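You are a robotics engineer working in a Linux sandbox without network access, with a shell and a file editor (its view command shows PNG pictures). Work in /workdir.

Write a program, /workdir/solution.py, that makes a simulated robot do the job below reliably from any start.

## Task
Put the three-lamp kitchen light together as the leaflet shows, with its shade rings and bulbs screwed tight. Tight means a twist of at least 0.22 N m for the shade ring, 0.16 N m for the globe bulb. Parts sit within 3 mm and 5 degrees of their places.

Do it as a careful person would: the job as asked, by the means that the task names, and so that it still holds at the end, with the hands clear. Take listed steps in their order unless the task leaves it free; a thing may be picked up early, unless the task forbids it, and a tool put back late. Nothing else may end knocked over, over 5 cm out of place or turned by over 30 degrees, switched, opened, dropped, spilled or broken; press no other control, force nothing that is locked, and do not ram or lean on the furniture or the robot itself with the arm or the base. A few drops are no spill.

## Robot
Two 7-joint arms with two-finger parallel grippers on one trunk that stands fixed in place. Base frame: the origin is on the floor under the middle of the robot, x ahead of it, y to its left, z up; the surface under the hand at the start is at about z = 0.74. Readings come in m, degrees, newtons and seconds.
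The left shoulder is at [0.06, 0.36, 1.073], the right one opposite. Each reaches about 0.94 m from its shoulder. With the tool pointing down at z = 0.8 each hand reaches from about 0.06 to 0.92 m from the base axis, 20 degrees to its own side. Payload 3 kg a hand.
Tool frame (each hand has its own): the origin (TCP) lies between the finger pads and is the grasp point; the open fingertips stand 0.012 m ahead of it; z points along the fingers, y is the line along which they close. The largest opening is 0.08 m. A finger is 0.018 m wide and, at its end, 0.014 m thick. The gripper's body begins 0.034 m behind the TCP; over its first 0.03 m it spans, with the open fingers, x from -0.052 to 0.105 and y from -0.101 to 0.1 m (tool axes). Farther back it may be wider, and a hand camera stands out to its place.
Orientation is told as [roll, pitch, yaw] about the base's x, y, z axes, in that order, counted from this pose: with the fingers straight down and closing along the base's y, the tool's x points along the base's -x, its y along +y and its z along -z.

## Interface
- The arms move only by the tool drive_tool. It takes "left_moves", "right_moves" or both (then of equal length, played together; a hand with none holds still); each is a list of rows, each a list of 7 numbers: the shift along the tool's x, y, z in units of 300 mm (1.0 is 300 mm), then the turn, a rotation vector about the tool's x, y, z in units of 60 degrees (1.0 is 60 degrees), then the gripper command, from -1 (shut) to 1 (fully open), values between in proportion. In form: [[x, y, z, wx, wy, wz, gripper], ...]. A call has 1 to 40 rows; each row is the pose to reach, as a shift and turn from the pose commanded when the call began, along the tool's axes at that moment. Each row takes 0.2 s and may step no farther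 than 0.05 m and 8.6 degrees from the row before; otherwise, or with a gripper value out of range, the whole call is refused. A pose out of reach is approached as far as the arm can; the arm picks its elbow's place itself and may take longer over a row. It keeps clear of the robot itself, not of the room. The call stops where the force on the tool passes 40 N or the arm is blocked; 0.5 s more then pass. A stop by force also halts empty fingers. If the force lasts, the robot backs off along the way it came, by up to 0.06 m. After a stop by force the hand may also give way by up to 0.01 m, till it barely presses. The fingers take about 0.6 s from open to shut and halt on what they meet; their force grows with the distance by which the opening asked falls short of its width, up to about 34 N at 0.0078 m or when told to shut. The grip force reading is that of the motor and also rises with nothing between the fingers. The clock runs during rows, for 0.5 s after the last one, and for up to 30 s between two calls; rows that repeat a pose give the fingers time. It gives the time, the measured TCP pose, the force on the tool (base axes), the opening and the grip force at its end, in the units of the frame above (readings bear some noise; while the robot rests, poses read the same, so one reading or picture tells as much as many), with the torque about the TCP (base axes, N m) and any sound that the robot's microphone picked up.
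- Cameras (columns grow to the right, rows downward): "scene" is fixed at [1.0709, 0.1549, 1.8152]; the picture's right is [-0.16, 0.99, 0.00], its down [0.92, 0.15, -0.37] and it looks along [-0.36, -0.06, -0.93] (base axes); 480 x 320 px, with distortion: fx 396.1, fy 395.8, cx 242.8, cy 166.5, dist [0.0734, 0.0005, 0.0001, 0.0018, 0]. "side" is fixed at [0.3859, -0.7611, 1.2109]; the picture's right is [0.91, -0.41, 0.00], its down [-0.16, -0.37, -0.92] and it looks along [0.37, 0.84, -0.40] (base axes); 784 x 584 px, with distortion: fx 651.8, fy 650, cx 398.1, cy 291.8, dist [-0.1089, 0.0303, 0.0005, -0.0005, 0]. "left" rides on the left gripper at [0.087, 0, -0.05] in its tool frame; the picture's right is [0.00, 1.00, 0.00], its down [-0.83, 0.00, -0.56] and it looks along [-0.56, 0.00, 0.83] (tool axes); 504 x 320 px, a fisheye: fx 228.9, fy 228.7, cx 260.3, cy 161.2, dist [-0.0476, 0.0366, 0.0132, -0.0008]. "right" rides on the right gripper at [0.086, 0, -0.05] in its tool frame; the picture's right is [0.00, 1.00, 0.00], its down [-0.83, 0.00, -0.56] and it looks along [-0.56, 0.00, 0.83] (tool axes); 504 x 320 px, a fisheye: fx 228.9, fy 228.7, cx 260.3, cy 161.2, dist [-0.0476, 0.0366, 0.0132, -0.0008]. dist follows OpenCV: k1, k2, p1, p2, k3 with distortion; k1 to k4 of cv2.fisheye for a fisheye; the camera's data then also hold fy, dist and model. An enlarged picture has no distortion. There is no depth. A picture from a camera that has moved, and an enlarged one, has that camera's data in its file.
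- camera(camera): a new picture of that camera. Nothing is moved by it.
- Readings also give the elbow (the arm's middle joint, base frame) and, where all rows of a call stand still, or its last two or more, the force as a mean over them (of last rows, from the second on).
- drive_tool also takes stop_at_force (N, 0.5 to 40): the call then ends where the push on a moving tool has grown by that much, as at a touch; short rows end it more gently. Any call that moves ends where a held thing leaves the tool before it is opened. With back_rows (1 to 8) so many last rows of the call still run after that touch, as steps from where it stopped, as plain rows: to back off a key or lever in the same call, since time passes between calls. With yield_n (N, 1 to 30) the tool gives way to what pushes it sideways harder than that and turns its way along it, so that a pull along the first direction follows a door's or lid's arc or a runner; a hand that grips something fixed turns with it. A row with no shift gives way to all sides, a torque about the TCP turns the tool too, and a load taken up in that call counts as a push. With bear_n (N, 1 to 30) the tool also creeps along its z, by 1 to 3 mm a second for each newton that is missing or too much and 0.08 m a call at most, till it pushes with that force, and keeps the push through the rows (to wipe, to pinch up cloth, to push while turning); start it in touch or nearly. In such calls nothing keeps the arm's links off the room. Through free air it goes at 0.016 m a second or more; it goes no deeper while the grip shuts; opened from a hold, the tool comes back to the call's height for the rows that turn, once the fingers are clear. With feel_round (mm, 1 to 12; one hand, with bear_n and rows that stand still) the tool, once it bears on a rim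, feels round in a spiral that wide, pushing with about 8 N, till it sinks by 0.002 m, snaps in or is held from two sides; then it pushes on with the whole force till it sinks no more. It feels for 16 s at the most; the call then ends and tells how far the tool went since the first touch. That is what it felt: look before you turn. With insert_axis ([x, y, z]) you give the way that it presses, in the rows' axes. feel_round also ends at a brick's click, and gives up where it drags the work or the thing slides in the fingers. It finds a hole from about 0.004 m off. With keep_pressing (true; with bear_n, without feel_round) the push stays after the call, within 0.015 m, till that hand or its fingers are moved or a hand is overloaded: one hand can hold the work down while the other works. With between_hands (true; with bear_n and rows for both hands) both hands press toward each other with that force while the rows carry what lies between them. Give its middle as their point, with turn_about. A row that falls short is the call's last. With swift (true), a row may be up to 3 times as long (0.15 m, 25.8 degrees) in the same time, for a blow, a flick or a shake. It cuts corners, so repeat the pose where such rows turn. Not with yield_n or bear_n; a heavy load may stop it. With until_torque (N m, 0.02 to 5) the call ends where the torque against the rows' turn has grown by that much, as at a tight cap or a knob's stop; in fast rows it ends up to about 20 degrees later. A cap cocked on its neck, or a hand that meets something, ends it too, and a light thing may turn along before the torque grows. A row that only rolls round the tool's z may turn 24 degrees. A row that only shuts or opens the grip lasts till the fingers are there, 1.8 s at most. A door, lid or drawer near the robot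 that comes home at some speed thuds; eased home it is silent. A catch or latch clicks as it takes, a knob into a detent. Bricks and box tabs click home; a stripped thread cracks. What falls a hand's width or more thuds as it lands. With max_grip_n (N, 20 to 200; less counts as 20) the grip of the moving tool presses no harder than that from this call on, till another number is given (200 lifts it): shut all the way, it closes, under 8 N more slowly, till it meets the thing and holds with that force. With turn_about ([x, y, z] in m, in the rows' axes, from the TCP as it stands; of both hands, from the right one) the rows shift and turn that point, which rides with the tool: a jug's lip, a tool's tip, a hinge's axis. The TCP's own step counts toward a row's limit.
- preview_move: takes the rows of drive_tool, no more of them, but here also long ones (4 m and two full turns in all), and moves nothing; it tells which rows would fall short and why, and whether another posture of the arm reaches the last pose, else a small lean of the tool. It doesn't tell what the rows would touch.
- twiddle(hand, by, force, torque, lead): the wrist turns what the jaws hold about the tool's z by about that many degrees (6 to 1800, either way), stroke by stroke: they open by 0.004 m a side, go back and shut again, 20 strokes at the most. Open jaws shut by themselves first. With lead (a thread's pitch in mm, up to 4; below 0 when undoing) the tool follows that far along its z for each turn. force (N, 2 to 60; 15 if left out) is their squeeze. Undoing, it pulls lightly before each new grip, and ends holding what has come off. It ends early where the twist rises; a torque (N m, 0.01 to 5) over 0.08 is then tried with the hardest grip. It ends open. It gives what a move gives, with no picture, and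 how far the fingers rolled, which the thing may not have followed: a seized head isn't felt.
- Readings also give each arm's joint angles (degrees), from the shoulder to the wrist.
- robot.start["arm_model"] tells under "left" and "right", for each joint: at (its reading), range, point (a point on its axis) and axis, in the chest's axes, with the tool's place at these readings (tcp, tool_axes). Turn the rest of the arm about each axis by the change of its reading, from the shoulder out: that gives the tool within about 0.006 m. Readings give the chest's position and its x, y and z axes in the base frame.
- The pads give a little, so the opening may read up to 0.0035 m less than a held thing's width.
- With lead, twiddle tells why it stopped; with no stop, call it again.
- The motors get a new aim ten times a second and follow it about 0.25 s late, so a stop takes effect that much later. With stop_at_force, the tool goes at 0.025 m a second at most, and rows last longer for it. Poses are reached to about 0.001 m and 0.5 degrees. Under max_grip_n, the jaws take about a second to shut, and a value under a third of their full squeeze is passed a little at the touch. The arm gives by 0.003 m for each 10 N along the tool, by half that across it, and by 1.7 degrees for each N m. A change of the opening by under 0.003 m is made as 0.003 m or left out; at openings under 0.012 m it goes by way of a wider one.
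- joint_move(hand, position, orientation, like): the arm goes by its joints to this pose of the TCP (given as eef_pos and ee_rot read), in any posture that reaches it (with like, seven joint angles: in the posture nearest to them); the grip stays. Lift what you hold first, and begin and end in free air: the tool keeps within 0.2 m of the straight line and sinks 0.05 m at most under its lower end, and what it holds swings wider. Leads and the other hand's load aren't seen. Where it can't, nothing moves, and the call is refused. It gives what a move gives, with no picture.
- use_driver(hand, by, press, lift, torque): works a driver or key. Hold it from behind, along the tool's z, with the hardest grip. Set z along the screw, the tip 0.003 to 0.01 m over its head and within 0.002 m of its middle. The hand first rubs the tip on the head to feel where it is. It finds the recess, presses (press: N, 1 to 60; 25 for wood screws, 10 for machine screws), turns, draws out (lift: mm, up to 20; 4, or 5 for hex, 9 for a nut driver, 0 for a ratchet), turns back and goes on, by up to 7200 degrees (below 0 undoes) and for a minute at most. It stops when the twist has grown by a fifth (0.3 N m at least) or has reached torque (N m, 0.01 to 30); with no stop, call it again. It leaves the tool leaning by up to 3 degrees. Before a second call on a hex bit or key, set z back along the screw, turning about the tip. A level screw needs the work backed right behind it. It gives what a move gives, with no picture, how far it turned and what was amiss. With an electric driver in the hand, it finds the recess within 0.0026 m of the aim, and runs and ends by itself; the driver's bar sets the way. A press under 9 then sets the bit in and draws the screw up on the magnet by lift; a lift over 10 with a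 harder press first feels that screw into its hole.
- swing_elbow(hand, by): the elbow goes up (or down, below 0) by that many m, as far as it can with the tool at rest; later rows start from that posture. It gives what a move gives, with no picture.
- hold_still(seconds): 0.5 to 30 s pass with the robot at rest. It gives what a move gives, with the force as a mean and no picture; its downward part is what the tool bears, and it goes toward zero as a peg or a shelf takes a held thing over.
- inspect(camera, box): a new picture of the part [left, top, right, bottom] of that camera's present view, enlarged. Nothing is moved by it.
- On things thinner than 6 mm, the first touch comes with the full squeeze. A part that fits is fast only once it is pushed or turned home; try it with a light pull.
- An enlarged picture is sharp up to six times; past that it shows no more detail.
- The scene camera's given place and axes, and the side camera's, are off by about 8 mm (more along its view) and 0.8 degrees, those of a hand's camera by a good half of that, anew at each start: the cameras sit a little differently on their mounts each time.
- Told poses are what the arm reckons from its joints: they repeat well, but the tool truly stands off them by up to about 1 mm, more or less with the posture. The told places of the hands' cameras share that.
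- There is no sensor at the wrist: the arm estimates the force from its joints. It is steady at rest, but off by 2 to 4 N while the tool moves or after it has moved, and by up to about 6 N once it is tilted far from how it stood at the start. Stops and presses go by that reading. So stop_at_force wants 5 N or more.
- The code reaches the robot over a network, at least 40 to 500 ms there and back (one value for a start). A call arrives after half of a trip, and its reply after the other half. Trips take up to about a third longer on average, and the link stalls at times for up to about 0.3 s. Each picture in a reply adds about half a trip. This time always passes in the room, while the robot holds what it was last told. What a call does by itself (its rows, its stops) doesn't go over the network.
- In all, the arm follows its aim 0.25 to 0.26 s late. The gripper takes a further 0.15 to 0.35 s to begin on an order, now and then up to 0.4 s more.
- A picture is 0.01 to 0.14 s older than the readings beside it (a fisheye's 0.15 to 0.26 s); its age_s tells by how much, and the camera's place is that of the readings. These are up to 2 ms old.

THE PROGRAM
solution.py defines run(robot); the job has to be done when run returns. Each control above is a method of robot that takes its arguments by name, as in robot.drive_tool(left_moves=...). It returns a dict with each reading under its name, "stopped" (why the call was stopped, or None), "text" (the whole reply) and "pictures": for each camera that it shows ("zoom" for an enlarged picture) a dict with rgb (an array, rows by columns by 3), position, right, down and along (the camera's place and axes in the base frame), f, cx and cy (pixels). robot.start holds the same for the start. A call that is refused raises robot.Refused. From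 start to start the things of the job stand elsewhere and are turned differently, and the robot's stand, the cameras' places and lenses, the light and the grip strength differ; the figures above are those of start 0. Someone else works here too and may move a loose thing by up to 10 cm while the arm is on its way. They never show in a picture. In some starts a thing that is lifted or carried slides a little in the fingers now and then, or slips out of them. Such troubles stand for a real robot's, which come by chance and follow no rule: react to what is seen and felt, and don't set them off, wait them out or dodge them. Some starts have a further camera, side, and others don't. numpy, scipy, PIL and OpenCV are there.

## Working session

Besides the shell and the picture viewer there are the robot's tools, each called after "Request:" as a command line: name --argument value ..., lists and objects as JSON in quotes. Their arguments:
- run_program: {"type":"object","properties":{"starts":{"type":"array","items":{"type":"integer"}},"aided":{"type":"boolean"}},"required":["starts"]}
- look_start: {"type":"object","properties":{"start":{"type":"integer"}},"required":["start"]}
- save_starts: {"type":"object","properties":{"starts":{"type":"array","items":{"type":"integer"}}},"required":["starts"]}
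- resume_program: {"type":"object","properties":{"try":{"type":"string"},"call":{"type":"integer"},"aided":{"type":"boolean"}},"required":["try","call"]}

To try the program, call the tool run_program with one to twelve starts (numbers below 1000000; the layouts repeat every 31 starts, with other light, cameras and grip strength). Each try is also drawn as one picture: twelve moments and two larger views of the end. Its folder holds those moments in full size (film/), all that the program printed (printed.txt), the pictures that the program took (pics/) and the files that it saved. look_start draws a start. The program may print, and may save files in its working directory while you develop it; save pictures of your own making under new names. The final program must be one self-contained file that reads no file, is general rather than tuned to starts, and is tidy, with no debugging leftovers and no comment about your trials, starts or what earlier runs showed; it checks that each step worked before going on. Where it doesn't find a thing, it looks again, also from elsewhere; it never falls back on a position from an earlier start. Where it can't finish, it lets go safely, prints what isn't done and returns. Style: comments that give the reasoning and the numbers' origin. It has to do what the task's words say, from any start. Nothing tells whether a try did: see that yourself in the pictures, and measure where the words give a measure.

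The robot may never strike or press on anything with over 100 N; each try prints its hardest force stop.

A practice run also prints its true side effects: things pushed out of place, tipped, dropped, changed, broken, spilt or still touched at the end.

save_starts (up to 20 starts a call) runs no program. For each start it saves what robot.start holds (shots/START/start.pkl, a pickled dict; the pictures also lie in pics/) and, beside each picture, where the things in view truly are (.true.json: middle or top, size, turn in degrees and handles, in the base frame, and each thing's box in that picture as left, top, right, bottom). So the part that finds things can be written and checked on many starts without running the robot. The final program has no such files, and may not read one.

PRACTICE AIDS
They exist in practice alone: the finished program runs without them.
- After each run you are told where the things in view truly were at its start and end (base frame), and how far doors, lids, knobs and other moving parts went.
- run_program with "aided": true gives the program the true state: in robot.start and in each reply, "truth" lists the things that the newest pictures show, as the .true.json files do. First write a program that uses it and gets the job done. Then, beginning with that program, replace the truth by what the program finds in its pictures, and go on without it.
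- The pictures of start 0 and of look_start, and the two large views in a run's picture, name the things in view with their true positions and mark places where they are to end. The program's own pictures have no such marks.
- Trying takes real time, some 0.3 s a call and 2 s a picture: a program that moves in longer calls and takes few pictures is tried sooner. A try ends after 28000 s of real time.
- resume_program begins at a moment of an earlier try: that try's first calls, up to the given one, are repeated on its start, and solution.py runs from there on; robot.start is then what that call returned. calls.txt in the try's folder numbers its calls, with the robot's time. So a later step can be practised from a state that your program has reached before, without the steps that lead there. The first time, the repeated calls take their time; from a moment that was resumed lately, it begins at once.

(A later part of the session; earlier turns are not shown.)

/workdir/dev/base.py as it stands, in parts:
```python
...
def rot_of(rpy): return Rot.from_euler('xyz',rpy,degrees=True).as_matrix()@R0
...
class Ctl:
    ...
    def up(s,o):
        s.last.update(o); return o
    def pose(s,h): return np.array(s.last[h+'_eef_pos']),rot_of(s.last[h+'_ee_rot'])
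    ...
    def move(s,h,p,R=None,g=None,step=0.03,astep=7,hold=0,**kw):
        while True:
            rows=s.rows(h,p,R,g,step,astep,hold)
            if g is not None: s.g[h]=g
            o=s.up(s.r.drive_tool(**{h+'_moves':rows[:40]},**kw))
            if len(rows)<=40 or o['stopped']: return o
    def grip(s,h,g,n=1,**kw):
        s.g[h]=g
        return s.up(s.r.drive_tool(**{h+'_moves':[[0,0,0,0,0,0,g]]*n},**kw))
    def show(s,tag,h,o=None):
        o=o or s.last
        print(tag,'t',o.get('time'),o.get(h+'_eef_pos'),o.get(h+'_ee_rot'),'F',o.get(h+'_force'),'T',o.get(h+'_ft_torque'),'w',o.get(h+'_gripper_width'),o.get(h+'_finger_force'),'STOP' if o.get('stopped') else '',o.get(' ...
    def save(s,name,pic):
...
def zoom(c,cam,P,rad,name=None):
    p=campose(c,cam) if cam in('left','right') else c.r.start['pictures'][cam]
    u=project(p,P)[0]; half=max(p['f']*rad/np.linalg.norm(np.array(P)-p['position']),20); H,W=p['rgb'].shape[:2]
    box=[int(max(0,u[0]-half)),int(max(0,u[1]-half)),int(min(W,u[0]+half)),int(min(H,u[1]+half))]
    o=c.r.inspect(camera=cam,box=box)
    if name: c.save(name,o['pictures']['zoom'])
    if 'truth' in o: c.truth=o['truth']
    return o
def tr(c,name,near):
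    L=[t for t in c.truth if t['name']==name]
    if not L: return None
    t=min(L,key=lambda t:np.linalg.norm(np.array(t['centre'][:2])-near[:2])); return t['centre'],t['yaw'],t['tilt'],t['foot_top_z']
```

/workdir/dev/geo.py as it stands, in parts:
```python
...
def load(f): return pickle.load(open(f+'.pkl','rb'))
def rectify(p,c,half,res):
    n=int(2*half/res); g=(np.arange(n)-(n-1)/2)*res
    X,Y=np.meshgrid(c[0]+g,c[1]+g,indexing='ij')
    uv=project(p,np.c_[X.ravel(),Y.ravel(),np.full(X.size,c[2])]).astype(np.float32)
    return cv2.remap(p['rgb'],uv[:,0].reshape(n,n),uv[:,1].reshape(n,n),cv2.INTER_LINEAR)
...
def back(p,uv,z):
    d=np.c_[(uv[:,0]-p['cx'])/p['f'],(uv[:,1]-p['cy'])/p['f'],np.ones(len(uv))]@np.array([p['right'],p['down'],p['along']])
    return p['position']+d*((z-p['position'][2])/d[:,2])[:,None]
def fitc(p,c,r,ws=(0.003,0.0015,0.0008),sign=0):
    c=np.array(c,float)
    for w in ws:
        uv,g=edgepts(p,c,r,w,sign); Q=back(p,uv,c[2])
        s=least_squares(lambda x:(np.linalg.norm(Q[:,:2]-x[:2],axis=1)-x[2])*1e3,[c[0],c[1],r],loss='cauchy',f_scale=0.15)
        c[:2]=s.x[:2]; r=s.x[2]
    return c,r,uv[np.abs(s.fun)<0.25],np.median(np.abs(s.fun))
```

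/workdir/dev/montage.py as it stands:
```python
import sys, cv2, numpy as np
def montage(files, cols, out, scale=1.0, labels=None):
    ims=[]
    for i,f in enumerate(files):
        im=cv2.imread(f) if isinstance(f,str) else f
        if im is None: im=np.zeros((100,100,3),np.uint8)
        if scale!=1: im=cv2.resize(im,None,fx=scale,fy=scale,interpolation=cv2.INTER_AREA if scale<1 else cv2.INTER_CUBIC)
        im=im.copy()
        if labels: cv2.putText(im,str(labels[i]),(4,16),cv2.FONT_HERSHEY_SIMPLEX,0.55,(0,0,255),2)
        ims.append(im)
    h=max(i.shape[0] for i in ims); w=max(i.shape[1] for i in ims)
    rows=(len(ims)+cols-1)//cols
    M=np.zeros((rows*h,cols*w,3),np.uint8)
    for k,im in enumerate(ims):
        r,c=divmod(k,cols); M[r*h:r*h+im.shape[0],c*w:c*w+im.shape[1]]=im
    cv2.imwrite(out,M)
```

View /workdir/tmp/m1.png

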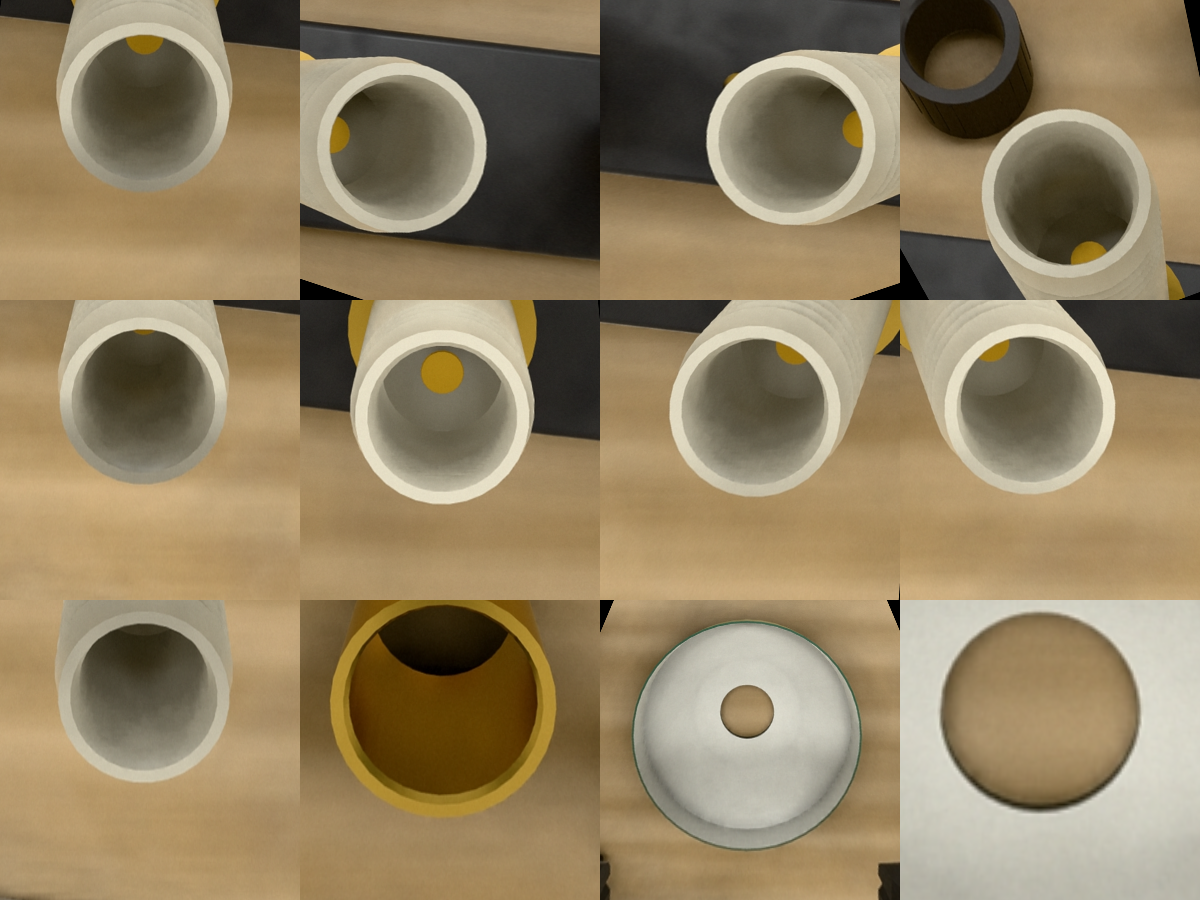

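```bash
cd /workdir; cat > dev/cal1.py <<'E'
from geo import *
d='runs/005_start0/'
M=np.array([.775,.159,.845])
def coarse(p,c,r,half=0.035,res=0.0003):
    im=rectify(p,c,half,res).astype(np.float32)[...,2]
    n=int(r*1.3/res); g=np.arange(-n,n+1)*res; R=np.hypot(*np.meshgrid(g,g))
    T=((R>r)&(R<r+0.002)).astype(np.float32); T/=T.sum(); U=((R<r-0.0005)&(R>r-0.0025)).astype(np.float32); T-=U/U.sum()
    S=cv2.filter2D(im,-1,T); i,j=np.unravel_index(S.argmax(),S.shape); m=(im.shape[0]-1)/2
    return np.array([c[0]+(i-m)*res,c[1]+(j-m)*res,c[2]])
obs=[]
for k in range(9):
    p,s=load(d+f'cal{k}'); c=coarse(p,M,0.0145)
    c1,r1,uv1,e1=fitc(p,c,0.0145,(0.0012,0.0008,0.0006),1); c2,r2,uv2,e2=fitc(p,c1,r1*1.17,(0.001,0.0006),-1)
    print(k,(c1-M)*1e3,r1*1e3,len(uv1),e1,(c2-M)*1e3,r2*1e3,len(uv2),e2)
    obs.append((p,rot_of(s['left_ee_rot']),uv1,uv2,s))
def fix(p,R,x):
    q=dict(p); q['position']=p['position']+R@x[:3]*1e-3; D=Rot.from_rotvec(R@x[3:6],degrees=True).as_matrix()
    for k in('right','down','along'): q[k]=D@p[k]
    return q
def res(x,split=False):
    o=[]
    for p,R,u1,u2,s in obs:
        q=fix(p,R,x); Q1=back(q,u1,0.845); Q2=back(q,u2,0.845)
        o.append(np.r_[np.linalg.norm(Q1[:,:2]-M[:2]-x[6:8]*1e-3,axis=1)*1e3-x[8],np.linalg.norm(Q2[:,:2]-M[:2]-x[6:8]*1e-3,axis=1)*1e3-x[9]])
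    return o if split else np.concatenate(o)
s=least_squares(res,[0,0,0,0,0,0,0,0,15,18]); x=s.x; print(x,[round(float(np.sqrt(np.mean(r**2))),3) for r in res(x,True)])
for p,R,u1,u2,s in obs:
    c,r,_,e=fitc(fix(p,R,x),M+[x[6]*1e-3,x[7]*1e-3,0],x[8]*1e-3,(0.0008,0.0006),1); print((c-M)*1e3,r*1e3,e, R.T@(p['position']-s['left_eef_pos'])*1e3)
pickle.dump(x,open('tmp/cal0.pkl','wb'))
def F(n):
    p,s=load(d+n); return fix(p,rot_of(s['left_ee_rot']),x)
a=np.radians(-97);u=np.array([np.cos(a),np.sin(a),0])
for sg in(-1,1):
    q=F(f'sock{sg}'); c=coarse(q,M+sg*.17*u,x[8]*1e-3); c,r,_,e=fitc(q,c,x[8]*1e-3,(0.001,0.0006),1); print(c,r,np.linalg.norm(c-M-[x[6]*1e-3,x[7]*1e-3,0]))
q=F('sleeve')
for r in(0.024,0.0215,0.020): print('sleeve',fitc(q,[.627,.211,.775],r,(0.001,0.0006))[:2])
q=F('shade')
print('shade',fitc(q,[.654,.502,.774],0.0725,(0.003,0.002),1)[:2],fitc(q,[.654,.502,.774],0.0725,(0.003,0.002),-1)[:2],fitc(q,[.654,.502,.742],0.021,(0.003,0.001),1)[:2])
E
python3 dev/cal1.py
```

```text
0 [-8.4951 -1.1547  0.    ] 14.53854879984598 83 0.05579488452866002 [-8.5173 -1.1511  0.    ] 16.98942254780819 91 0.023609268191835883
1 [-0.4486 -9.589   0.    ] 14.513089227663787 83 0.05622524572617901 [-0.4622 -9.6273  0.    ] 16.959781135747573 90 0.022903684903730417
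2 [-1.9402  8.1619  0.    ] 14.471580575956475 83 0.05019873328146896 [-1.9638  8.2125  0.    ] 16.914378959790472 92 0.024474454897538064
3 [8.6662 3.2669 0.    ] 14.470047073577847 83 0.05034217648795369 [8.6923 3.2773 0.    ] 16.891436223449077 95 0.024363938072483743
4 [-9.7773 -1.3402  0.    ] 14.32338547290209 85 0.03796593015851623 [-9.8431 -1.3361  0.    ] 16.67070918729589 68 0.05697490111093023
5 [-6.6003 -1.5227  0.    ] 14.944240526156358 91 0.023660532908070103 [-6.5827 -1.5252  0.    ] 17.420467775477345 92 0.024654397376666984
6 [-7.7187  0.9689  0.    ] 14.638398760782517 86 0.04329950829881114 [-7.7457  1.0042  0.    ] 17.090907793686128 96 0.0236955526278209
7 [-8.1672 -3.996   0.    ] 14.602825650471885 87 0.03900760223368889 [-8.2079 -4.0243  0.    ] 17.048680008965807 93 0.023346459732230193
8 [-10.5989  -1.2387   0.    ] 14.676212663738124 88 0.03057319599633103 [-10.6063  -1.2309   0.    ] 17.10972263342661 95 0.029134422075730373
[-4.862   0.7966 -5.5345 -0.1339  0.141   0.1549  0.4749 -0.5511 15.3344 17.9004] [0.15, 0.115, 0.137, 0.114, 0.095, 0.157, 0.109, 0.19, 0.127]
[ 0.5197 -0.3746  0.    ] 15.343522469235053 0.07284190724865525 [ 87.2136  -0.5    -49.5523]
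[ 0.3585 -0.5707  0.    ] 15.311309815756891 0.06663775686551777 [ 88.1568   0.3905 -50.0452]
[ 0.333  -0.5838  0.    ] 15.273299526533378 0.06561483862539859 [ 86.4037  -0.6986 -49.2522]
[ 0.5267 -0.5425  0.    ] 15.272352394682231 0.06485042212374219 [ 86.7001   0.2027 -49.601 ]
[ 0.3764 -0.5766  0.    ] 15.334966863667976 0.047578023297213494 [ 87.203   -0.43   -49.5993]
[ 0.2623 -0.5208  0.    ] 15.38941466596087 0.02602189515030131 [ 87.088   -0.7482 -49.5481]
[ 0.6165 -0.5369  0.    ] 15.340131135854117 0.06060992781622542 [ 87.1767  -0.6482 -50.096 ]
[ 0.6396 -0.7284  0.    ] 15.351435736603566 0.04938337872699948 [ 87.0853  -0.7654 -49.5495]
[ 0.6269 -0.5266  0.    ] 15.366386844504985 0.04421801207644266 [ 86.8955  -0.807  -49.8499]
[0.7951 0.3222 0.845 ] 0.015329945870964442 0.1649442972022843
[ 0.7562 -0.0056  0.845 ] 0.015365695040871027 0.16513620114385377
sleeve (array([0.627 , 0.2105, 0.775 ]), np.float64(0.023813130786926887))
sleeve (array([0.627 , 0.2104, 0.775 ]), np.float64(0.02108217278481837))
sleeve (array([0.6259, 0.2105, 0.775 ]), np.float64(0.020040379251249896))
shade (array([0.6534, 0.5009, 0.774 ]), np.float64(0.07181121616840756)) (array([0.6529, 0.501 , 0.774 ]), np.float64(0.07034184789051334)) (array([0.6534, 0.501 , 0.742 ]), np.float64(0.020601455977661796))
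```

```bash
cd /workdir; python3 - <<'E'
from dev.geo import *
np.set_printoptions(precision=2)
A={'left':[],'right':[]}
for i in range(31):
    s=pickle.load(open(f'shots/{i}/start.pkl','rb'))
    for h in A:
        p=s['pictures'][h]; R=rot_of(s[h+'_ee_rot']); m=s['arm_model'][h]
        tcp=np.array(m['tcp'])+[0,0,1.073]
        A[h].append(np.r_[R.T@(p['position']-s[h+'_eef_pos'])*1e3,(tcp-s[h+'_eef_pos'])*1e3,R.T@p['along']*57.3,R.T@p['right']*57.3])
for h in A: print(h,np.mean(A[h],0),np.std(A[h],0))
print(np.c_[np.array(A['left'])[:8,:6],np.array(A['right'])[:8,:6]])
E
cat >> dev/cal1.py <<'E'
print('eef based')
p0,R0_,_,_,s0=obs[0]; off=R0_.T@(p0['position']-s0['left_eef_pos']); ax={k:R0_.T@p0[k] for k in('right','down','along')}
o2=[]
for p,R,u1,u2,s in obs:
    q=dict(p); q['position']=s['left_eef_pos']+R@off
    print(np.round(Rot.from_matrix(np.array([p[k] for k in ax]).T@np.array([R@ax[k] for k in ax])).as_rotvec(degrees=True),2))
    for k in ax: q[k]=R@ax[k]
    o2.append((q,R,u1,u2,s))
obs=o2
s=least_squares(res,[0,0,0,0,0,0,0,0,15,18]); x=s.x; print(x,[round(float(np.sqrt(np.mean(r**2))),3) for r in res(x,True)])
E
python3 dev/cal1.py | tail -11
```

```text
left [ 86.31   0.15 -50.26  -0.06   0.11   0.   -32.23  -0.    47.37  -0.02  57.3   -0.01] [0.78 0.86 0.2  0.12 0.13 0.08 0.06 0.05 0.04 0.04 0.   0.05]
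right [ 86.26  -0.05 -50.36   0.01   0.06  -0.01 -32.24  -0.01  47.37  -0.01  57.3   -0.  ] [0.24 0.23 0.16 0.13 0.11 0.09 0.05 0.05 0.03 0.05 0.   0.05]
[[ 87.    -1.   -49.8   -0.1    0.2    0.    86.1   -0.1  -50.5   -0.1    0.1    0.  ]
 [ 85.4    0.74 -50.6   -0.2    0.2    0.1   86.2    0.2  -50.5    0.1    0.     0.  ]
 [ 86.21   0.9  -50.65  -0.1    0.2    0.1   86.3    0.2  -50.2    0.3    0.1    0.  ]
 [ 87.    -0.4  -50.4   -0.1    0.1    0.    86.4   -0.64 -50.2    0.    -0.1   -0.1 ]
 [ 85.6   -0.8  -50.2   -0.1    0.1    0.    86.    -0.05 -50.7   -0.1    0.1    0.1 ]
 [ 85.39  -0.65 -50.05   0.1    0.     0.    85.7    0.   -50.2    0.2    0.    -0.1 ]
 [ 86.6    0.6  -50.4    0.1    0.     0.    86.59  -0.1  -50.15  -0.2   -0.1   -0.2 ]
 [ 85.49   0.96 -50.25  -0.2    0.3    0.1   86.2    0.4  -50.    -0.1    0.1   -0.2 ]]
eef based
[ 0.  0. -0.]
[-0.14 -0.1  -0.19]
[ 0.04 -0.13  0.27]
[-0.11 -0.15  0.24]
[ 0.08  0.02 -0.13]
[-0.02 -0.06  0.03]
[ 0.01 -0.   -0.03]
[-0.01 -0.04 -0.02]
[-0.   -0.02 -0.03]
[-4.0385  1.8732 -5.3139  0.0506 -0.1936  0.2655  0.3742  0.1725 15.405  17.9784] [0.118, 0.122, 0.135, 0.141, 0.119, 0.108, 0.129, 0.077, 0.121]
```

```bash
cd /workdir; cat >> dev/base.py <<'E'
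def mkgo(c):
    def go(h,p,R=None,**k):
        o=c.move(h,p,R,**k)
        if o['stopped']: c.show('STOP',h); print(o['text'][-300:])
        elif np.linalg.norm(c.pose(h)[0]-p)>0.0006: o=c.move(h,p,R,hold=1)
        return o
    return go
def extra(o):
    return ' | '.join(l for l in o['text'].split('\n') if not l.startswith(('left_','right_','chest','time')))
def prep(c,robot):
    P=dict(robot.start['pictures'])
    for k in('left','right','side','scene'):
        if k not in P: o=robot.camera(camera=k); P[k]=o['pictures'][k]; c.truth=o['truth']
    robot.start['pictures']=P
E
cat dev/base.py > solution.py; cat >> solution.py <<'E'
def run(robot):
    print(list(robot.start), list(robot.start['pictures']))
    o=robot.hold_still(seconds=0.5); robot.start.update({k:v for k,v in o.items() if k!='pictures'})
    c=Ctl(robot); L='left'; D=rot_of([0,0,0]); go=mkgo(c); robot.start['pictures']={}; prep(c,robot)
    M=np.array([0.7754,0.1592,0.845])
    S=np.array([0.633,0.192,0.775]); go(L,[0.6,0.4,0.86],D,g=1); go(L,[S[0],S[1],0.86],D)
    go(L,[S[0],S[1],0.766],D,step=0.015); c.grip(L,-1); c.show('grip sleeve',L)
    go(L,[S[0],S[1],0.885],D); go(L,[M[0],M[1],0.885],D); zoom(c,L,M+[0,0,0.02],0.05,'sleeve_over'); c.show('over',L)
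    o=c.move(L,[M[0],M[1],0.805],D,step=0.005,stop_at_force=6); c.show('down',L); zoom(c,L,M,0.06,'sleeve_on'); print(tr(c,'brass sleeve',M))
    c.grip(L,0.6); go(L,[M[0],M[1],0.90],D,g=0.6); zoom(c,L,M,0.05,'sleeve_done'); print(tr(c,'brass sleeve',M))
    H=np.array([0.651,0.501,0.774]); Y=rot_of([0,0,90]); G=H+[-0.0715,0,0]
    go(L,[G[0],G[1],0.90],Y,g=-0.5); go(L,[G[0],G[1],0.775],Y,step=0.015); c.grip(L,-1); c.show('grip shade',L)
    zoom(c,L,H,0.07,'shade_grip'); print(tr(c,'barn shade',H))
    go(L,[G[0],G[1],0.80],Y,step=0.01,hold=3); c.show('lift',L); zoom(c,L,H+[0,0,0.025],0.07,'shade_lift'); print(tr(c,'barn shade',H))
    go(L,[G[0],G[1],0.895],Y); G=M+[-0.0715,0,0]; go(L,[G[0],G[1],0.895],Y,hold=2); c.show('over',L); zoom(c,L,M+[0,0,0.03],0.06,'shade_over'); print(tr(c,'barn shade',M))
    zoom(c,'side',M,0.1,'shade_over_side')
    o=c.move(L,[G[0],G[1],0.85],Y,step=0.004,stop_at_force=5); c.show('down',L); zoom(c,L,M,0.06,'shade_on'); print(tr(c,'barn shade',M))
    zoom(c,'side',M,0.1,'shade_on_side')
    c.grip(L,-0.5); go(L,[G[0],G[1],0.92],Y); zoom(c,'side',M,0.1,'shade_done'); print(tr(c,'barn shade',M))
    S=np.array([0.631,-0.099,0.756]); go(L,[S[0],S[1],0.92],D,g=1); go(L,[S[0],S[1],0.81],D); zoom(c,L,S,0.04,'ring')
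    go(L,[S[0],S[1],0.7605],D,step=0.01); c.grip(L,-1); c.show('grip ring',L); zoom(c,L,S,0.04,'ring_held')
    go(L,[S[0],S[1],0.895],D); go(L,[M[0],M[1],0.895],D); go(L,[M[0],M[1],0.880],D);zoom(c,L,M+[0,0,0.015],0.045,'ring_over'); c.show('over',L); print(tr(c,'shade ring',M))
    o=c.move(L,[M[0],M[1],0.85],D,step=0.003,stop_at_force=5); c.show('down',L); zoom(c,L,M,0.045,'ring_on'); print(tr(c,'shade ring',M))
E
```

```text
(no output)
```

Request:
resume_program --try "005_start0" --call 71 --aided true

```text
start 0: the program ran to its end; ended at 209 s after 59 calls; force stops 0; side effects: pendant bar is still touched; picture: runs/006_start0/film.png
truly, at the start (base frame, m): three-lamp light bar middle [0.808, 0.13, 0.793], turned -97.0 degrees; brass sleeve middle [0.586, 0.347, 0.757], turned -84.0 degrees; barn shade middle [0.654, 0.502, 0.757], turned -98.0 degrees; brass sleeve middle [0.67, 0.304, 0.757], turned -80.0 degrees; barn shade middle [0.882, 0.467, 0.757], turned -100.0 degrees; brass sleeve middle [0.627, 0.211, 0.757], turned -104.0 degrees; barn shade middle [0.824, -0.265, 0.757], turned -90.0 degrees; shade ring middle [0.643, 0.09, 0.748], turned -109.0 degrees; globe bulb middle [0.683, -0.223, 0.783], turned -98.0 degrees; shade ring middle [0.658, 0.007, 0.748], turned -90.0 degrees; globe bulb middle [0.674, -0.287, 0.783], turned -98.0 degrees; shade ring middle [0.631, -0.099, 0.748], turned -108.0 degrees; globe bulb middle [0.665, -0.352, 0.783], turned -98.0 degrees; bulb holder card middle [0.674, -0.287, 0.752], turned -98.0 degrees
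truly, at the end (base frame, m): three-lamp light bar middle [0.775, 0.159, 0.793], turned -97.0 degrees; brass sleeve middle [0.586, 0.347, 0.757], turned -84.0 degrees; barn shade middle [0.775, 0.158, 0.846], turned -101.0 degrees; brass sleeve middle [0.67, 0.304, 0.757], turned -80.0 degrees; barn shade middle [0.882, 0.467, 0.757], turned -100.0 degrees; brass sleeve middle [0.776, 0.159, 0.811], turned -105.0 degrees; barn shade middle [0.824, -0.265, 0.757], turned -90.0 degrees; shade ring middle [0.643, 0.09, 0.748], turned -109.0 degrees; globe bulb middle [0.683, -0.223, 0.783], turned -98.0 degrees; shade ring middle [0.658, 0.007, 0.748], turned -90.0 degrees; globe bulb middle [0.674, -0.287, 0.783], turned -98.0 degrees; shade ring middle [0.583, -0.162, 0.748], turned -107.0 degrees; globe bulb middle [0.665, -0.352, 0.783], turned -98.0 degrees; leaflet middle [1.067, -0.031, 0.873], turned -99.0 degrees; bulb holder card middle [0.674, -0.287, 0.752], turned -98.0 degrees
e', 'left_eef_pos', 'left_ee_rot', 'left_force', 'left_ft_torque', 'left_gripper_width', 'left_finger_force', 'left_joint angles', 'left_elbow', 'right_eef_pos', 'right_ee_rot', 'right_force', 'right_ft_torque', 'right_gripper_width', 'right_finger_force', 'right_joint angles', 'right_elbow', 'chest position', 'chest axes', '0.51 times; it has an f, cx and cy of its own', 'truth', 'pictures', 'arm_model'] ['zoom']
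grip sleeve t 133.3 [0.6328, 0.1915, 0.7658] [0.2, -0.3, 0.0] F [-1.5, 0.1, 1.4] T [0.3, -0.14, -0.11] w 0.0465 33.8  
over t 138.4 [0.7753, 0.1591, 0.8847] [0.0, 0.2, 0.0] F [-0.8, 0.2, 0.9] T [0.03, 0.04, -0.16] w 0.0465 34.4  
down t 143.0 [0.7763, 0.1595, 0.8196] [0.2, -0.3, 0.0] F [-1.0, 1.2, 0.8] T [0.07, -0.08, 0.06] w 0.0465 33.4 STOP stopped in row 15 (left hand): the force on the tool changed by as much as was asked; the commanded pose now lies on the row's line, as far along as the tool got
([0.776, 0.16, 0.812], -104.0, 0, [0.794, 0.829])
([0.776, 0.159, 0.812], -105.0, 0, [0.794, 0.829])
grip shade t 157.7 [0.5798, 0.5008, 0.775] [0.1, 0.3, 90.3] F [-1.9, -0.1, 0.1] T [0.14, 0.02, -0.01] w 0.0021 34.2  
([0.649, 0.498, 0.757], -101.0, 0, [0.74, 0.774])
lift t 161.7 [0.5793, 0.5007, 0.8007] [0.0, 0.1, 89.9] F [-1.3, 0.6, -1.0] T [-0.03, -0.06, -0.09] w 0.0021 34.4  
([0.649, 0.497, 0.782], -101.0, 1, [0.764, 0.8])
over t 170.7 [0.7036, 0.1599, 0.8956] [0.3, 0.0, 90.2] F [-0.3, 0.2, -1.0] T [0.2, 0.15, -0.01] w 0.0021 33.4  
([0.773, 0.157, 0.876], -101.0, 1, [0.858, 0.895])
down t 174.9 [0.7048, 0.1601, 0.864] [-0.2, -0.3, 90.6] F [-0.1, 2.4, -0.4] T [-0.02, 0.0, 0.02] w 0.0021 34.1 STOP stopped in row 10 (left hand): the force on the tool changed by as much as was asked; the commanded pose now lies on the row's line, as far along as the tool got
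([0.775, 0.158, 0.846], -100.0, 1, [0.828, 0.864])
([0.775, 0.158, 0.846], -101.0, 0, [0.829, 0.863])
grip ring t 195.4 [0.6308, -0.0989, 0.7602] [-0.4, 0.2, 0.3] F [-0.5, 0.6, 1.2] T [-0.16, -0.06, -0.01] w 0.0 26.8  
over t 204.6 [0.7752, 0.1594, 0.8794] [-0.4, 0.2, 0.3] F [-0.5, 0.4, -0.1] T [0.08, 0.09, -0.09] w 0.0 26.5  
([0.643, 0.09, 0.748], -109.0, 0, [0.74, 0.756])
down t 208.1 [0.7755, 0.1598, 0.8578] [0.1, 0.3, -0.2] F [-1.4, 0.5, 0.2] T [-0.03, -0.1, 0.11] w 0.0 26.8 STOP stopped in row 10 (left hand): the force on the tool changed by as much as was asked; the commanded pose now lies on the row's line, as far along as the tool got
([0.643, 0.09, 0.748], -109.0, 0, [0.74, 0.756])
```

```bash
cd /workdir; python3 - <<'E'
from dev.geo import *
d='runs/006_start0/'
montage([d+f+'.png' for f in ('sleeve_over','sleeve_done','shade_grip','shade_over','shade_on','ring','ring_held','ring_over')],4,'tmp/m2.png',0.8)
montage([d+f+'.png' for f in ('shade_over_side','shade_done')],2,'tmp/m1.png',0.8)
E
```

```text
(no output)
```

View /workdir/tmp/m2.png

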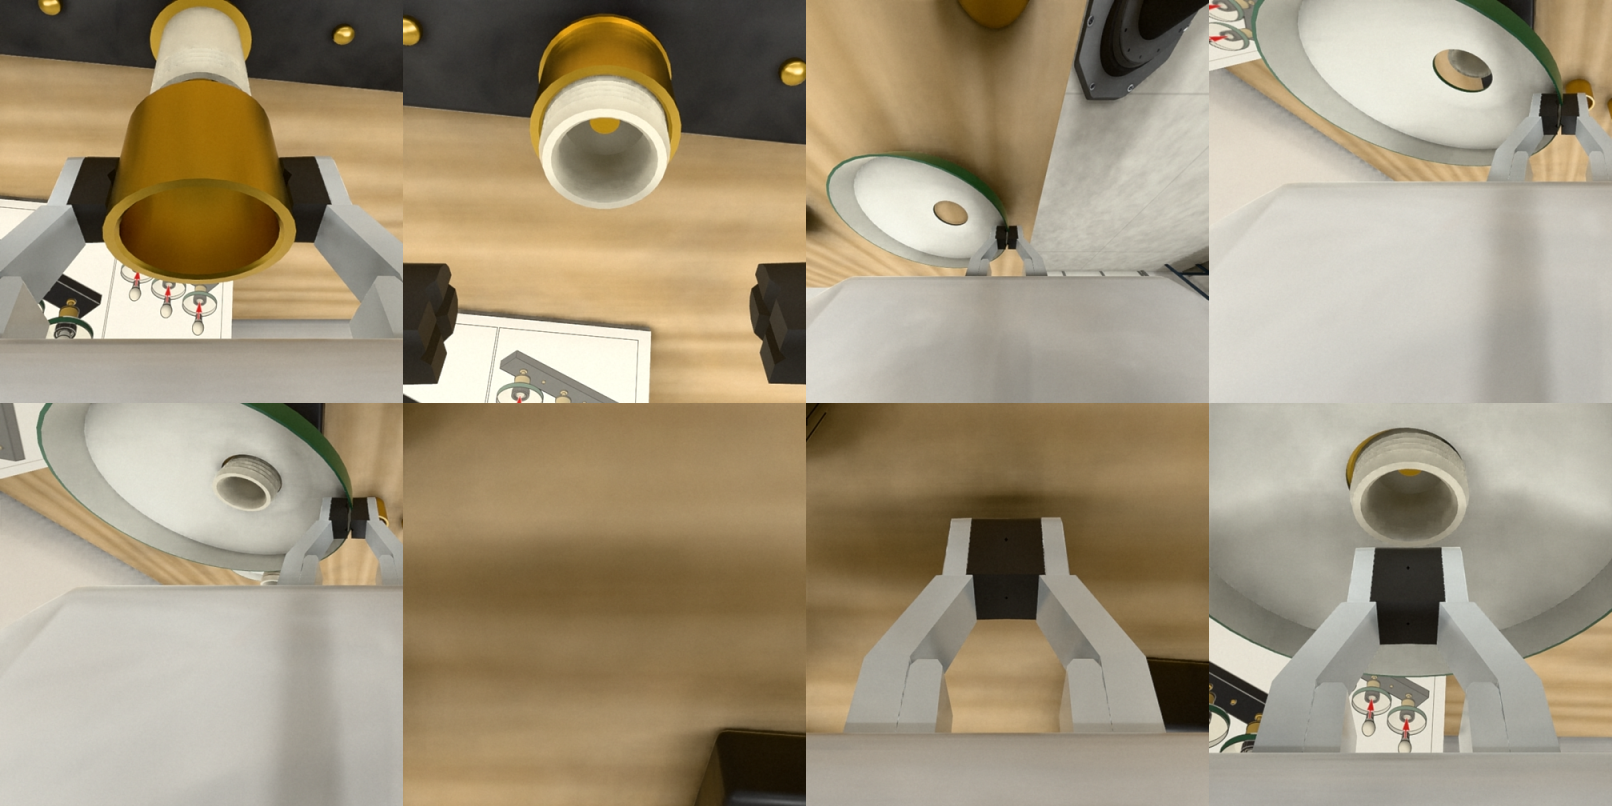

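```bash
cd /workdir; tail -2 runs/006_start0/calls.txt; cat >> dev/base.py <<'E'
def resume(robot):
    o=robot.hold_still(seconds=0.5); robot.start.update({k:v for k,v in o.items() if k!='pictures'})
    c=Ctl(robot); robot.start['pictures']={}; prep(c,robot); return c,mkgo(c)
E
cat dev/base.py > solution.py; cat >> solution.py <<'E'
def run(robot):
    c,go=resume(robot); L='left'; D=rot_of([0,0,0])
    M=np.array([0.7754,0.1592,0.845])
    go(L,[M[0],M[1],0.92],D,g=1)
    S=np.array([0.583,-0.162,0.756]); go(L,[S[0],S[1],0.92],D,g=1); go(L,[S[0],S[1],0.81],D); zoom(c,L,S,0.04,'ring')
    go(L,[S[0],S[1],0.7605],D,step=0.01); c.grip(L,-1); c.show('grip ring',L); zoom(c,L,S,0.04,'ring_held')
    go(L,[S[0],S[1],0.895],D); go(L,[M[0],M[1],0.895],D); go(L,[M[0],M[1],0.880],D);zoom(c,L,M+[0,0,0.015],0.045,'ring_over'); c.show('over',L); print(tr(c,'shade ring',M))
    o=c.move(L,[M[0],M[1],0.85],D,step=0.003,stop_at_force=5); c.show('down',L); zoom(c,L,M,0.045,'ring_on'); print(tr(c,'shade ring',M))
    o=c.up(robot.drive_tool(left_moves=[[0,0,0,0,0,0,-1]]*5,bear_n=4)); c.show('bear',L); print(extra(o));  zoom(c,L,M,0.045); print(tr(c,'shade ring',M))
    for k in range(8):
        o=c.up(robot.twiddle(hand=L,by=180,force=20,lead=3,torque=0.28)); c.show('tw',L); print(extra(o),o['left_joint angles'][6]); zoom(c,L,M,0.045,f'tw{k}'); print(tr(c,'shade ring',M),tr(c,'barn shade',M),tr(c,'three-lamp light bar',M))
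E
```

```text
129 208.1 s drive_tool
130 208.4 s inspect
```

Request:
resume_program --try "006_start0" --call 130 --aided true

```text
start 0: the program ran to its end; ended at 278 s after 41 calls; force stops 0; side effects: none; picture: runs/007_start0/film.png
truly, at the start (base frame, m): three-lamp light bar middle [0.808, 0.13, 0.793], turned -97.0 degrees; brass sleeve middle [0.586, 0.347, 0.757], turned -84.0 degrees; barn shade middle [0.654, 0.502, 0.757], turned -98.0 degrees; brass sleeve middle [0.67, 0.304, 0.757], turned -80.0 degrees; barn shade middle [0.882, 0.467, 0.757], turned -100.0 degrees; brass sleeve middle [0.627, 0.211, 0.757], turned -104.0 degrees; barn shade middle [0.824, -0.265, 0.757], turned -90.0 degrees; shade ring middle [0.643, 0.09, 0.748], turned -109.0 degrees; globe bulb middle [0.683, -0.223, 0.783], turned -98.0 degrees; shade ring middle [0.658, 0.007, 0.748], turned -90.0 degrees; globe bulb middle [0.674, -0.287, 0.783], turned -98.0 degrees; shade ring middle [0.631, -0.099, 0.748], turned -108.0 degrees; globe bulb middle [0.665, -0.352, 0.783], turned -98.0 degrees; bulb holder card middle [0.674, -0.287, 0.752], turned -98.0 degrees
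truly, at the end (base frame, m): three-lamp light bar middle [0.839, 0.248, 0.793], turned -97.0 degrees; brass sleeve middle [0.586, 0.347, 0.757], turned -84.0 degrees; barn shade middle [0.84, 0.249, 0.846], turned -49.0 degrees; brass sleeve middle [0.67, 0.304, 0.757], turned -80.0 degrees; barn shade middle [0.91, 0.543, 0.757], turned -85.0 degrees; brass sleeve middle [0.84, 0.248, 0.811], turned -106.0 degrees; barn shade middle [0.824, -0.265, 0.757], turned -90.0 degrees; shade ring middle [0.643, 0.09, 0.748], turned -109.0 degrees; globe bulb middle [0.683, -0.223, 0.783], turned -98.0 degrees; shade ring middle [0.658, 0.007, 0.748], turned -90.0 degrees; globe bulb middle [0.674, -0.287, 0.783], turned -98.0 degrees; shade ring middle [0.711, 0.162, 0.748], turned 106.0 degrees; globe bulb middle [0.665, -0.352, 0.783], turned -98.0 degrees; leaflet middle [1.067, -0.031, 0.873], turned -99.0 degrees; bulb holder card middle [0.674, -0.287, 0.752], turned -98.0 degrees
the jaws are shut, and hold nothing -141.3
([0.711, 0.162, 0.748], 106.0, 180, [0.74, 0.756]) ([0.84, 0.249, 0.846], -49.0, 0, [0.829, 0.863]) ([0.839, 0.248, 0.793], -97.0, 0, [0.74, 0.845])
tw t 261.9 [0.773, 0.1618, 0.8699] [-0.2, 0.2, -179.8] F [-1.7, -0.8, -0.6] T [0.22, -0.26, 0.12] w 0.0 6.3 STOP the jaws are shut, and hold nothing
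fingers rolled: 0.0 | strokes: 0 | stopped: the jaws are shut, and hold nothing -141.3
([0.711, 0.162, 0.748], 106.0, 180, [0.74, 0.756]) ([0.84, 0.249, 0.846], -49.0, 0, [0.829, 0.863]) ([0.839, 0.248, 0.793], -97.0, 0, [0.74, 0.845])
tw t 264.9 [0.773, 0.1618, 0.8699] [-0.2, 0.2, -179.8] F [-1.7, -0.7, -0.7] T [0.21, -0.24, 0.11] w 0.0 6.3 STOP the jaws are shut, and hold nothing
fingers rolled: 0.0 | strokes: 0 | stopped: the jaws are shut, and hold nothing -141.3
([0.711, 0.162, 0.748], 106.0, 180, [0.74, 0.756]) ([0.84, 0.249, 0.846], -49.0, 0, [0.829, 0.863]) ([0.839, 0.248, 0.793], -97.0, 0, [0.74, 0.845])
tw t 267.9 [0.773, 0.1618, 0.8699] [-0.2, 0.2, -179.8] F [-1.6, -0.8, -0.7] T [0.22, -0.23, 0.1] w 0.0 6.5 STOP the jaws are shut, and hold nothing
fingers rolled: 0.0 | strokes: 0 | stopped: the jaws are shut, and hold nothing -141.3
([0.711, 0.162, 0.748], 106.0, 180, [0.74, 0.756]) ([0.84, 0.249, 0.846], -49.0, 0, [0.829, 0.863]) ([0.839, 0.248, 0.793], -97.0, 0, [0.74, 0.845])
tw t 270.9 [0.773, 0.1618, 0.8699] [-0.2, 0.2, -179.8] F [-1.6, -0.7, -0.8] T [0.21, -0.21, 0.11] w 0.0 6.8 STOP the jaws are shut, and hold nothing
fingers rolled: 0.0 | strokes: 0 | stopped: the jaws are shut, and hold nothing -141.3
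([0.711, 0.162, 0.748], 106.0, 180, [0.74, 0.756]) ([0.84, 0.249, 0.846], -49.0, 0, [0.829, 0.863]) ([0.839, 0.248, 0.793], -97.0, 0, [0.74, 0.845])
tw t 274.0 [0.773, 0.1618, 0.8699] [-0.2, 0.2, -179.8] F [-1.7, -0.8, -0.8] T [0.22, -0.23, 0.1] w 0.0 6.6 STOP the jaws are shut, and hold nothing
fingers rolled: 0.0 | strokes: 0 | stopped: the jaws are shut, and hold nothing -141.3
([0.711, 0.162, 0.748], 106.0, 180, [0.74, 0.756]) ([0.84, 0.249, 0.846], -49.0, 0, [0.829, 0.863]) ([0.839, 0.248, 0.793], -97.0, 0, [0.74, 0.845])
tw t 277.1 [0.773, 0.1618, 0.8699] [-0.2, 0.2, -179.8] F [-1.5, -0.8, -0.7] T [0.21, -0.22, 0.11] w 0.0 6.7 STOP the jaws are shut, and hold nothing
fingers rolled: 0.0 | strokes: 0 | stopped: the jaws are shut, and hold nothing -141.3
([0.711, 0.162, 0.748], 106.0, 180, [0.74, 0.756]) ([0.84, 0.249, 0.846], -49.0, 0, [0.829, 0.863]) ([0.839, 0.248, 0.793], -97.0, 0, [0.74, 0.845])
```

```bash
cd /workdir; head -14 runs/007_start0/printed.txt | cut -c1-260; sed -n 131,156p runs/007_start0/calls.txt | tr '\n' ';'; python3 - <<'E'
from dev.geo import *
import glob
d='runs/007_start0/'
fs=sorted(glob.glob(d+'film/*')); print(fs)
montage([d+f+'.png' for f in ('ring','ring_held','ring_over','ring_on')],4,'tmp/m2.png',0.7)
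E
```

```text
grip ring t 228.2 [0.5838, -0.162, 0.7609] [0.0, -0.2, 0.4] F [-2.1, 1.0, 0.2] T [-0.03, -0.21, 0.12] w 0.0522 34.3  
over t 239.0 [0.7757, 0.1591, 0.8802] [0.0, -0.2, 0.3] F [-2.5, -5.5, 0.3] T [0.17, 0.06, 0.12] w 0.0514 31.7  
([0.773, 0.159, 0.867], -106.0, 1, [0.859, 0.876])
down t 241.3 [0.7756, 0.1585, 0.8752] [0.2, -0.3, 0.3] F [1.1, -1.9, 0.4] T [0.28, 0.26, 0.02] w 0.0514 31.3 STOP stopped in row 4 (left hand): the force on the tool changed by as much as was asked; the commanded pose now lies on the row's line, as far along a
([0.773, 0.159, 0.862], -106.0, 1, [0.854, 0.87])
bear t 243.9 [0.7754, 0.1568, 0.873] [0.2, -0.3, 0.3] F [-1.6, -4.2, 3.4] T [0.31, 0.22, 0.06] w 0.0514 31.8  
left joints allow a turn about the tool's z of: [250.0, -80.0]
([0.773, 0.157, 0.86], -106.0, 1, [0.852, 0.868])
tw t 253.5 [0.7733, 0.1613, 0.8695] [-0.1, 0.2, -179.6] F [-4.0, -3.4, 0.2] T [0.25, 0.08, 0.17] w 0.0655 0.1  
heard: thud | fingers rolled: 180.0 | strokes: 2 -141.3
([0.711, 0.162, 0.748], 106.0, 180, [0.74, 0.756]) ([0.84, 0.249, 0.846], -51.0, 1, [0.828, 0.864]) ([0.839, 0.248, 0.793], -97.0, 0, [0.74, 0.845])
tw t 258.9 [0.773, 0.1618, 0.8699] [-0.2, 0.2, -179.8] F [-1.7, -0.7, -0.6] T [0.2, -0.22, 0.12] w 0.0 6.2 STOP the jaws are shut, and hold nothing
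fingers rolled: 0.0 | strokes: 0 | stopped: the jaws are shut, and hold nothing -141.3
([0.711, 0.162, 0.748], 106.0, 180, [0.74, 0.756]) ([0.84, 0.249, 0.846], -49.0, 0, [0.829, 0.863]) ([0.839, 0.248, 0.793], -97.0, 0, [0.74, 0.845])
131 209.6 s hold_still;132 210.0 s camera;133 210.6 s camera;134 211.3 s camera;135 211.9 s camera;136 213.9 s drive_tool;137 217.2 s drive_tool;138 218.3 s drive_tool;139 222.1 s drive_tool;140 222.5 s inspect;141 224.8 s drive_tool;142 226.2 s drive_tool;143 228.2 s drive_tool;144 228.7 s inspect;145 230.6 s drive_tool;146 231.7 s drive_tool;147 235.2 s drive_tool;148 236.5 s drive_tool;149 237.7 s drive_tool;150 239.0 s drive_tool;151 239.5 s inspect;152 241.3 s drive_tool;153 241.8 s inspect;154 243.9 s drive_tool;155 244.3 s inspect;156 253.5 s twiddle;['runs/007_start0/film/00_116s.png', 'runs/007_start0/film/01_124s.png', 'runs/007_start0/film/02_138s.png', 'runs/007_start0/film/03_147s.png', 'runs/007_start0/film/04_164s.png', 'runs/007_start0/film/05_174s.png', 'runs/007_start0/film/06_195s.png', 'runs/007_start0/film/07_208s.png', 'runs/007_start0/film/08_225s.png', 'runs/007_start0/film/09_238s.png', 'runs/007_start0/film/10_268s.png', 'runs/007_start0/film/11_278s.png']
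```

View /workdir/tmp/m2.png

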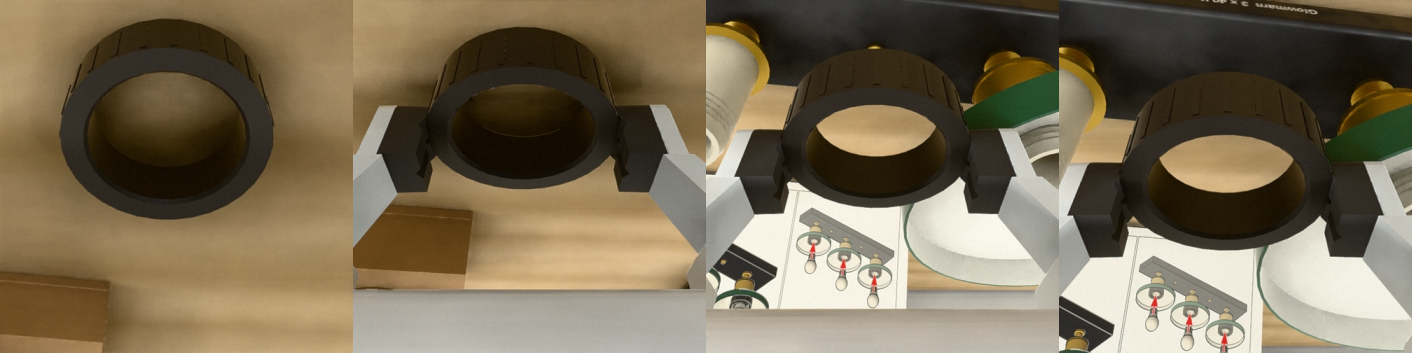

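View /workdir/runs/007_start0/film.png

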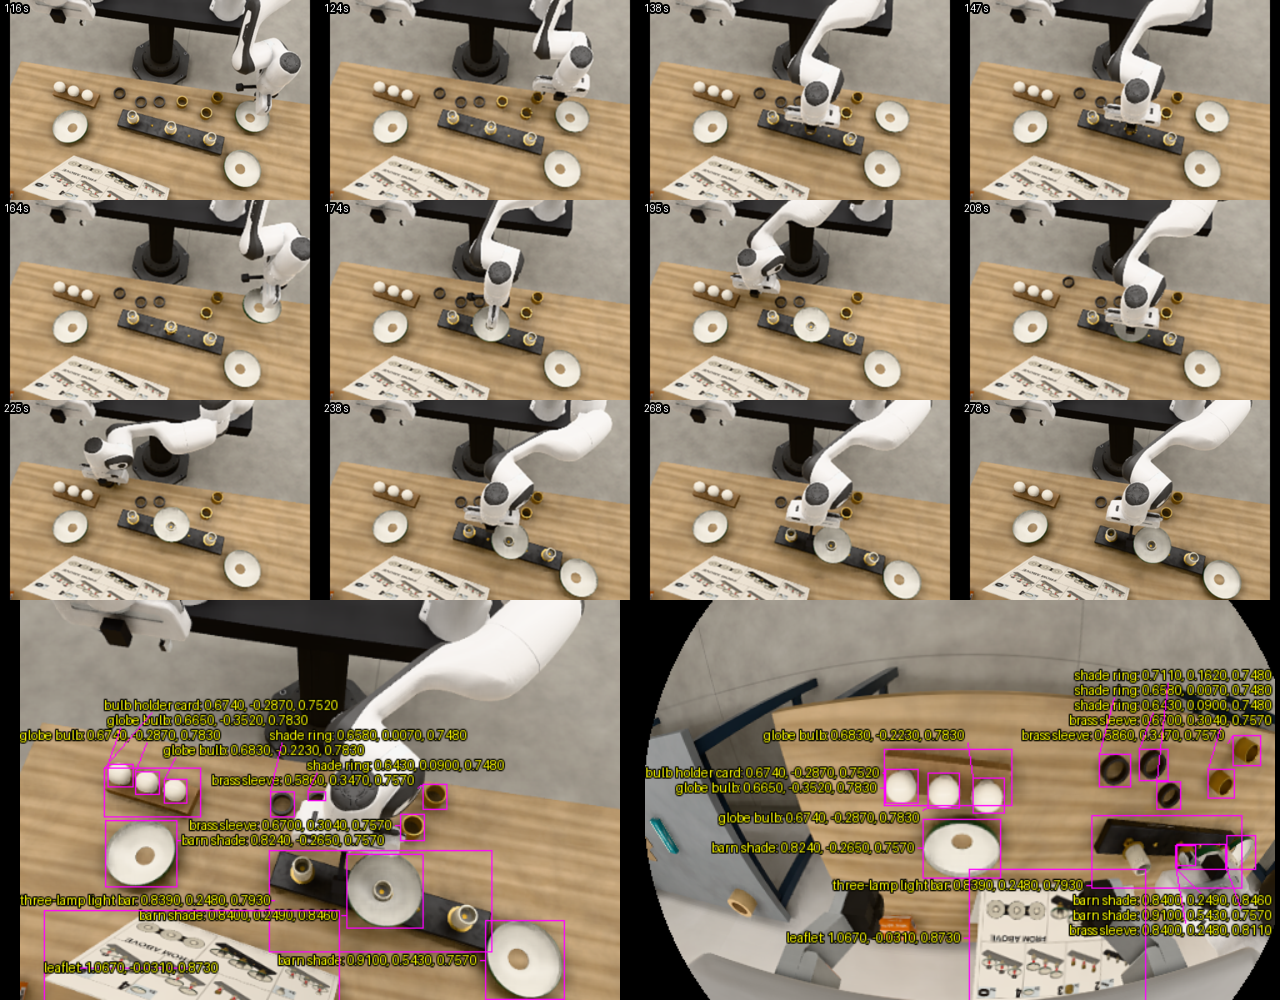

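```bash
cd /workdir; python3 - <<'E'
s=open('dev/base.py').read()
s=s.replace("""elif np.linalg.norm(c.pose(h)[0]-p)>0.0006: o=c.move(h,p,R,hold=1)
""","""elif np.linalg.norm(c.pose(h)[0]-p)>0.0006:
            if np.linalg.norm(c.pose(h)[0]-p)>0.003: c.show('SHORT '+str(p),h); print(extra(o))
            o=c.move(h,p,R,hold=1)
""").replace("o.get('stopped') or '')","(o.get('stopped') or '')[:90])")
open('dev/base.py','w').write(s)
E
cat dev/base.py > solution.py; cat >> solution.py <<'E'
def run(robot):
    c,go=resume(robot); L='left'; D=rot_of([0,0,0])
    M=np.array([0.7754,0.1592,0.845])
    go('right',[0.5,-0.5,1.05],D)
    go(L,[M[0],M[1],0.92],D,g=1)
    S=np.array([0.583,-0.162,0.756]); go(L,[S[0],S[1],0.92],D,g=1); go(L,[S[0],S[1],0.81],D)
    go(L,[S[0],S[1],0.7605],D,step=0.01); c.grip(L,-1); c.show('grip ring',L)
    go(L,[S[0],S[1],0.905],D); go(L,[M[0],M[1],0.905],D); go(L,[M[0],M[1],0.880],D);zoom(c,L,M+[0,0,0.015],0.045,'ring_over'); c.show('over',L); t=tr(c,'shade ring',M); print(t)
    go(L,[2*M[0]-t[0][0],2*M[1]-t[0][1],0.872],D)
    o=c.move(L,c.pose(L)[0]-[0,0,0.025],D,step=0.003,stop_at_force=5); c.show('down',L); zoom(c,L,M,0.045,'ring_on'); print(tr(c,'shade ring',M))
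    o=c.up(robot.drive_tool(left_moves=[[0,0,0,0,0,0,-1]]*5,bear_n=4)); c.show('bear',L); print(extra(o));  zoom(c,L,M,0.045); print(tr(c,'shade ring',M))
    for k in range(8):
        o=c.up(robot.twiddle(hand=L,by=180,force=20,lead=3,torque=0.28)); c.show('tw',L); print(extra(o),o['left_joint angles'][6]); zoom(c,L,M,0.045,f'tw{k}'); print(tr(c,'shade ring',M),tr(c,'barn shade',M)[:2],tr(c,'three-lamp light bar',M)[:2])
        if o['stopped']: break
E
```

```text
(no output)
```

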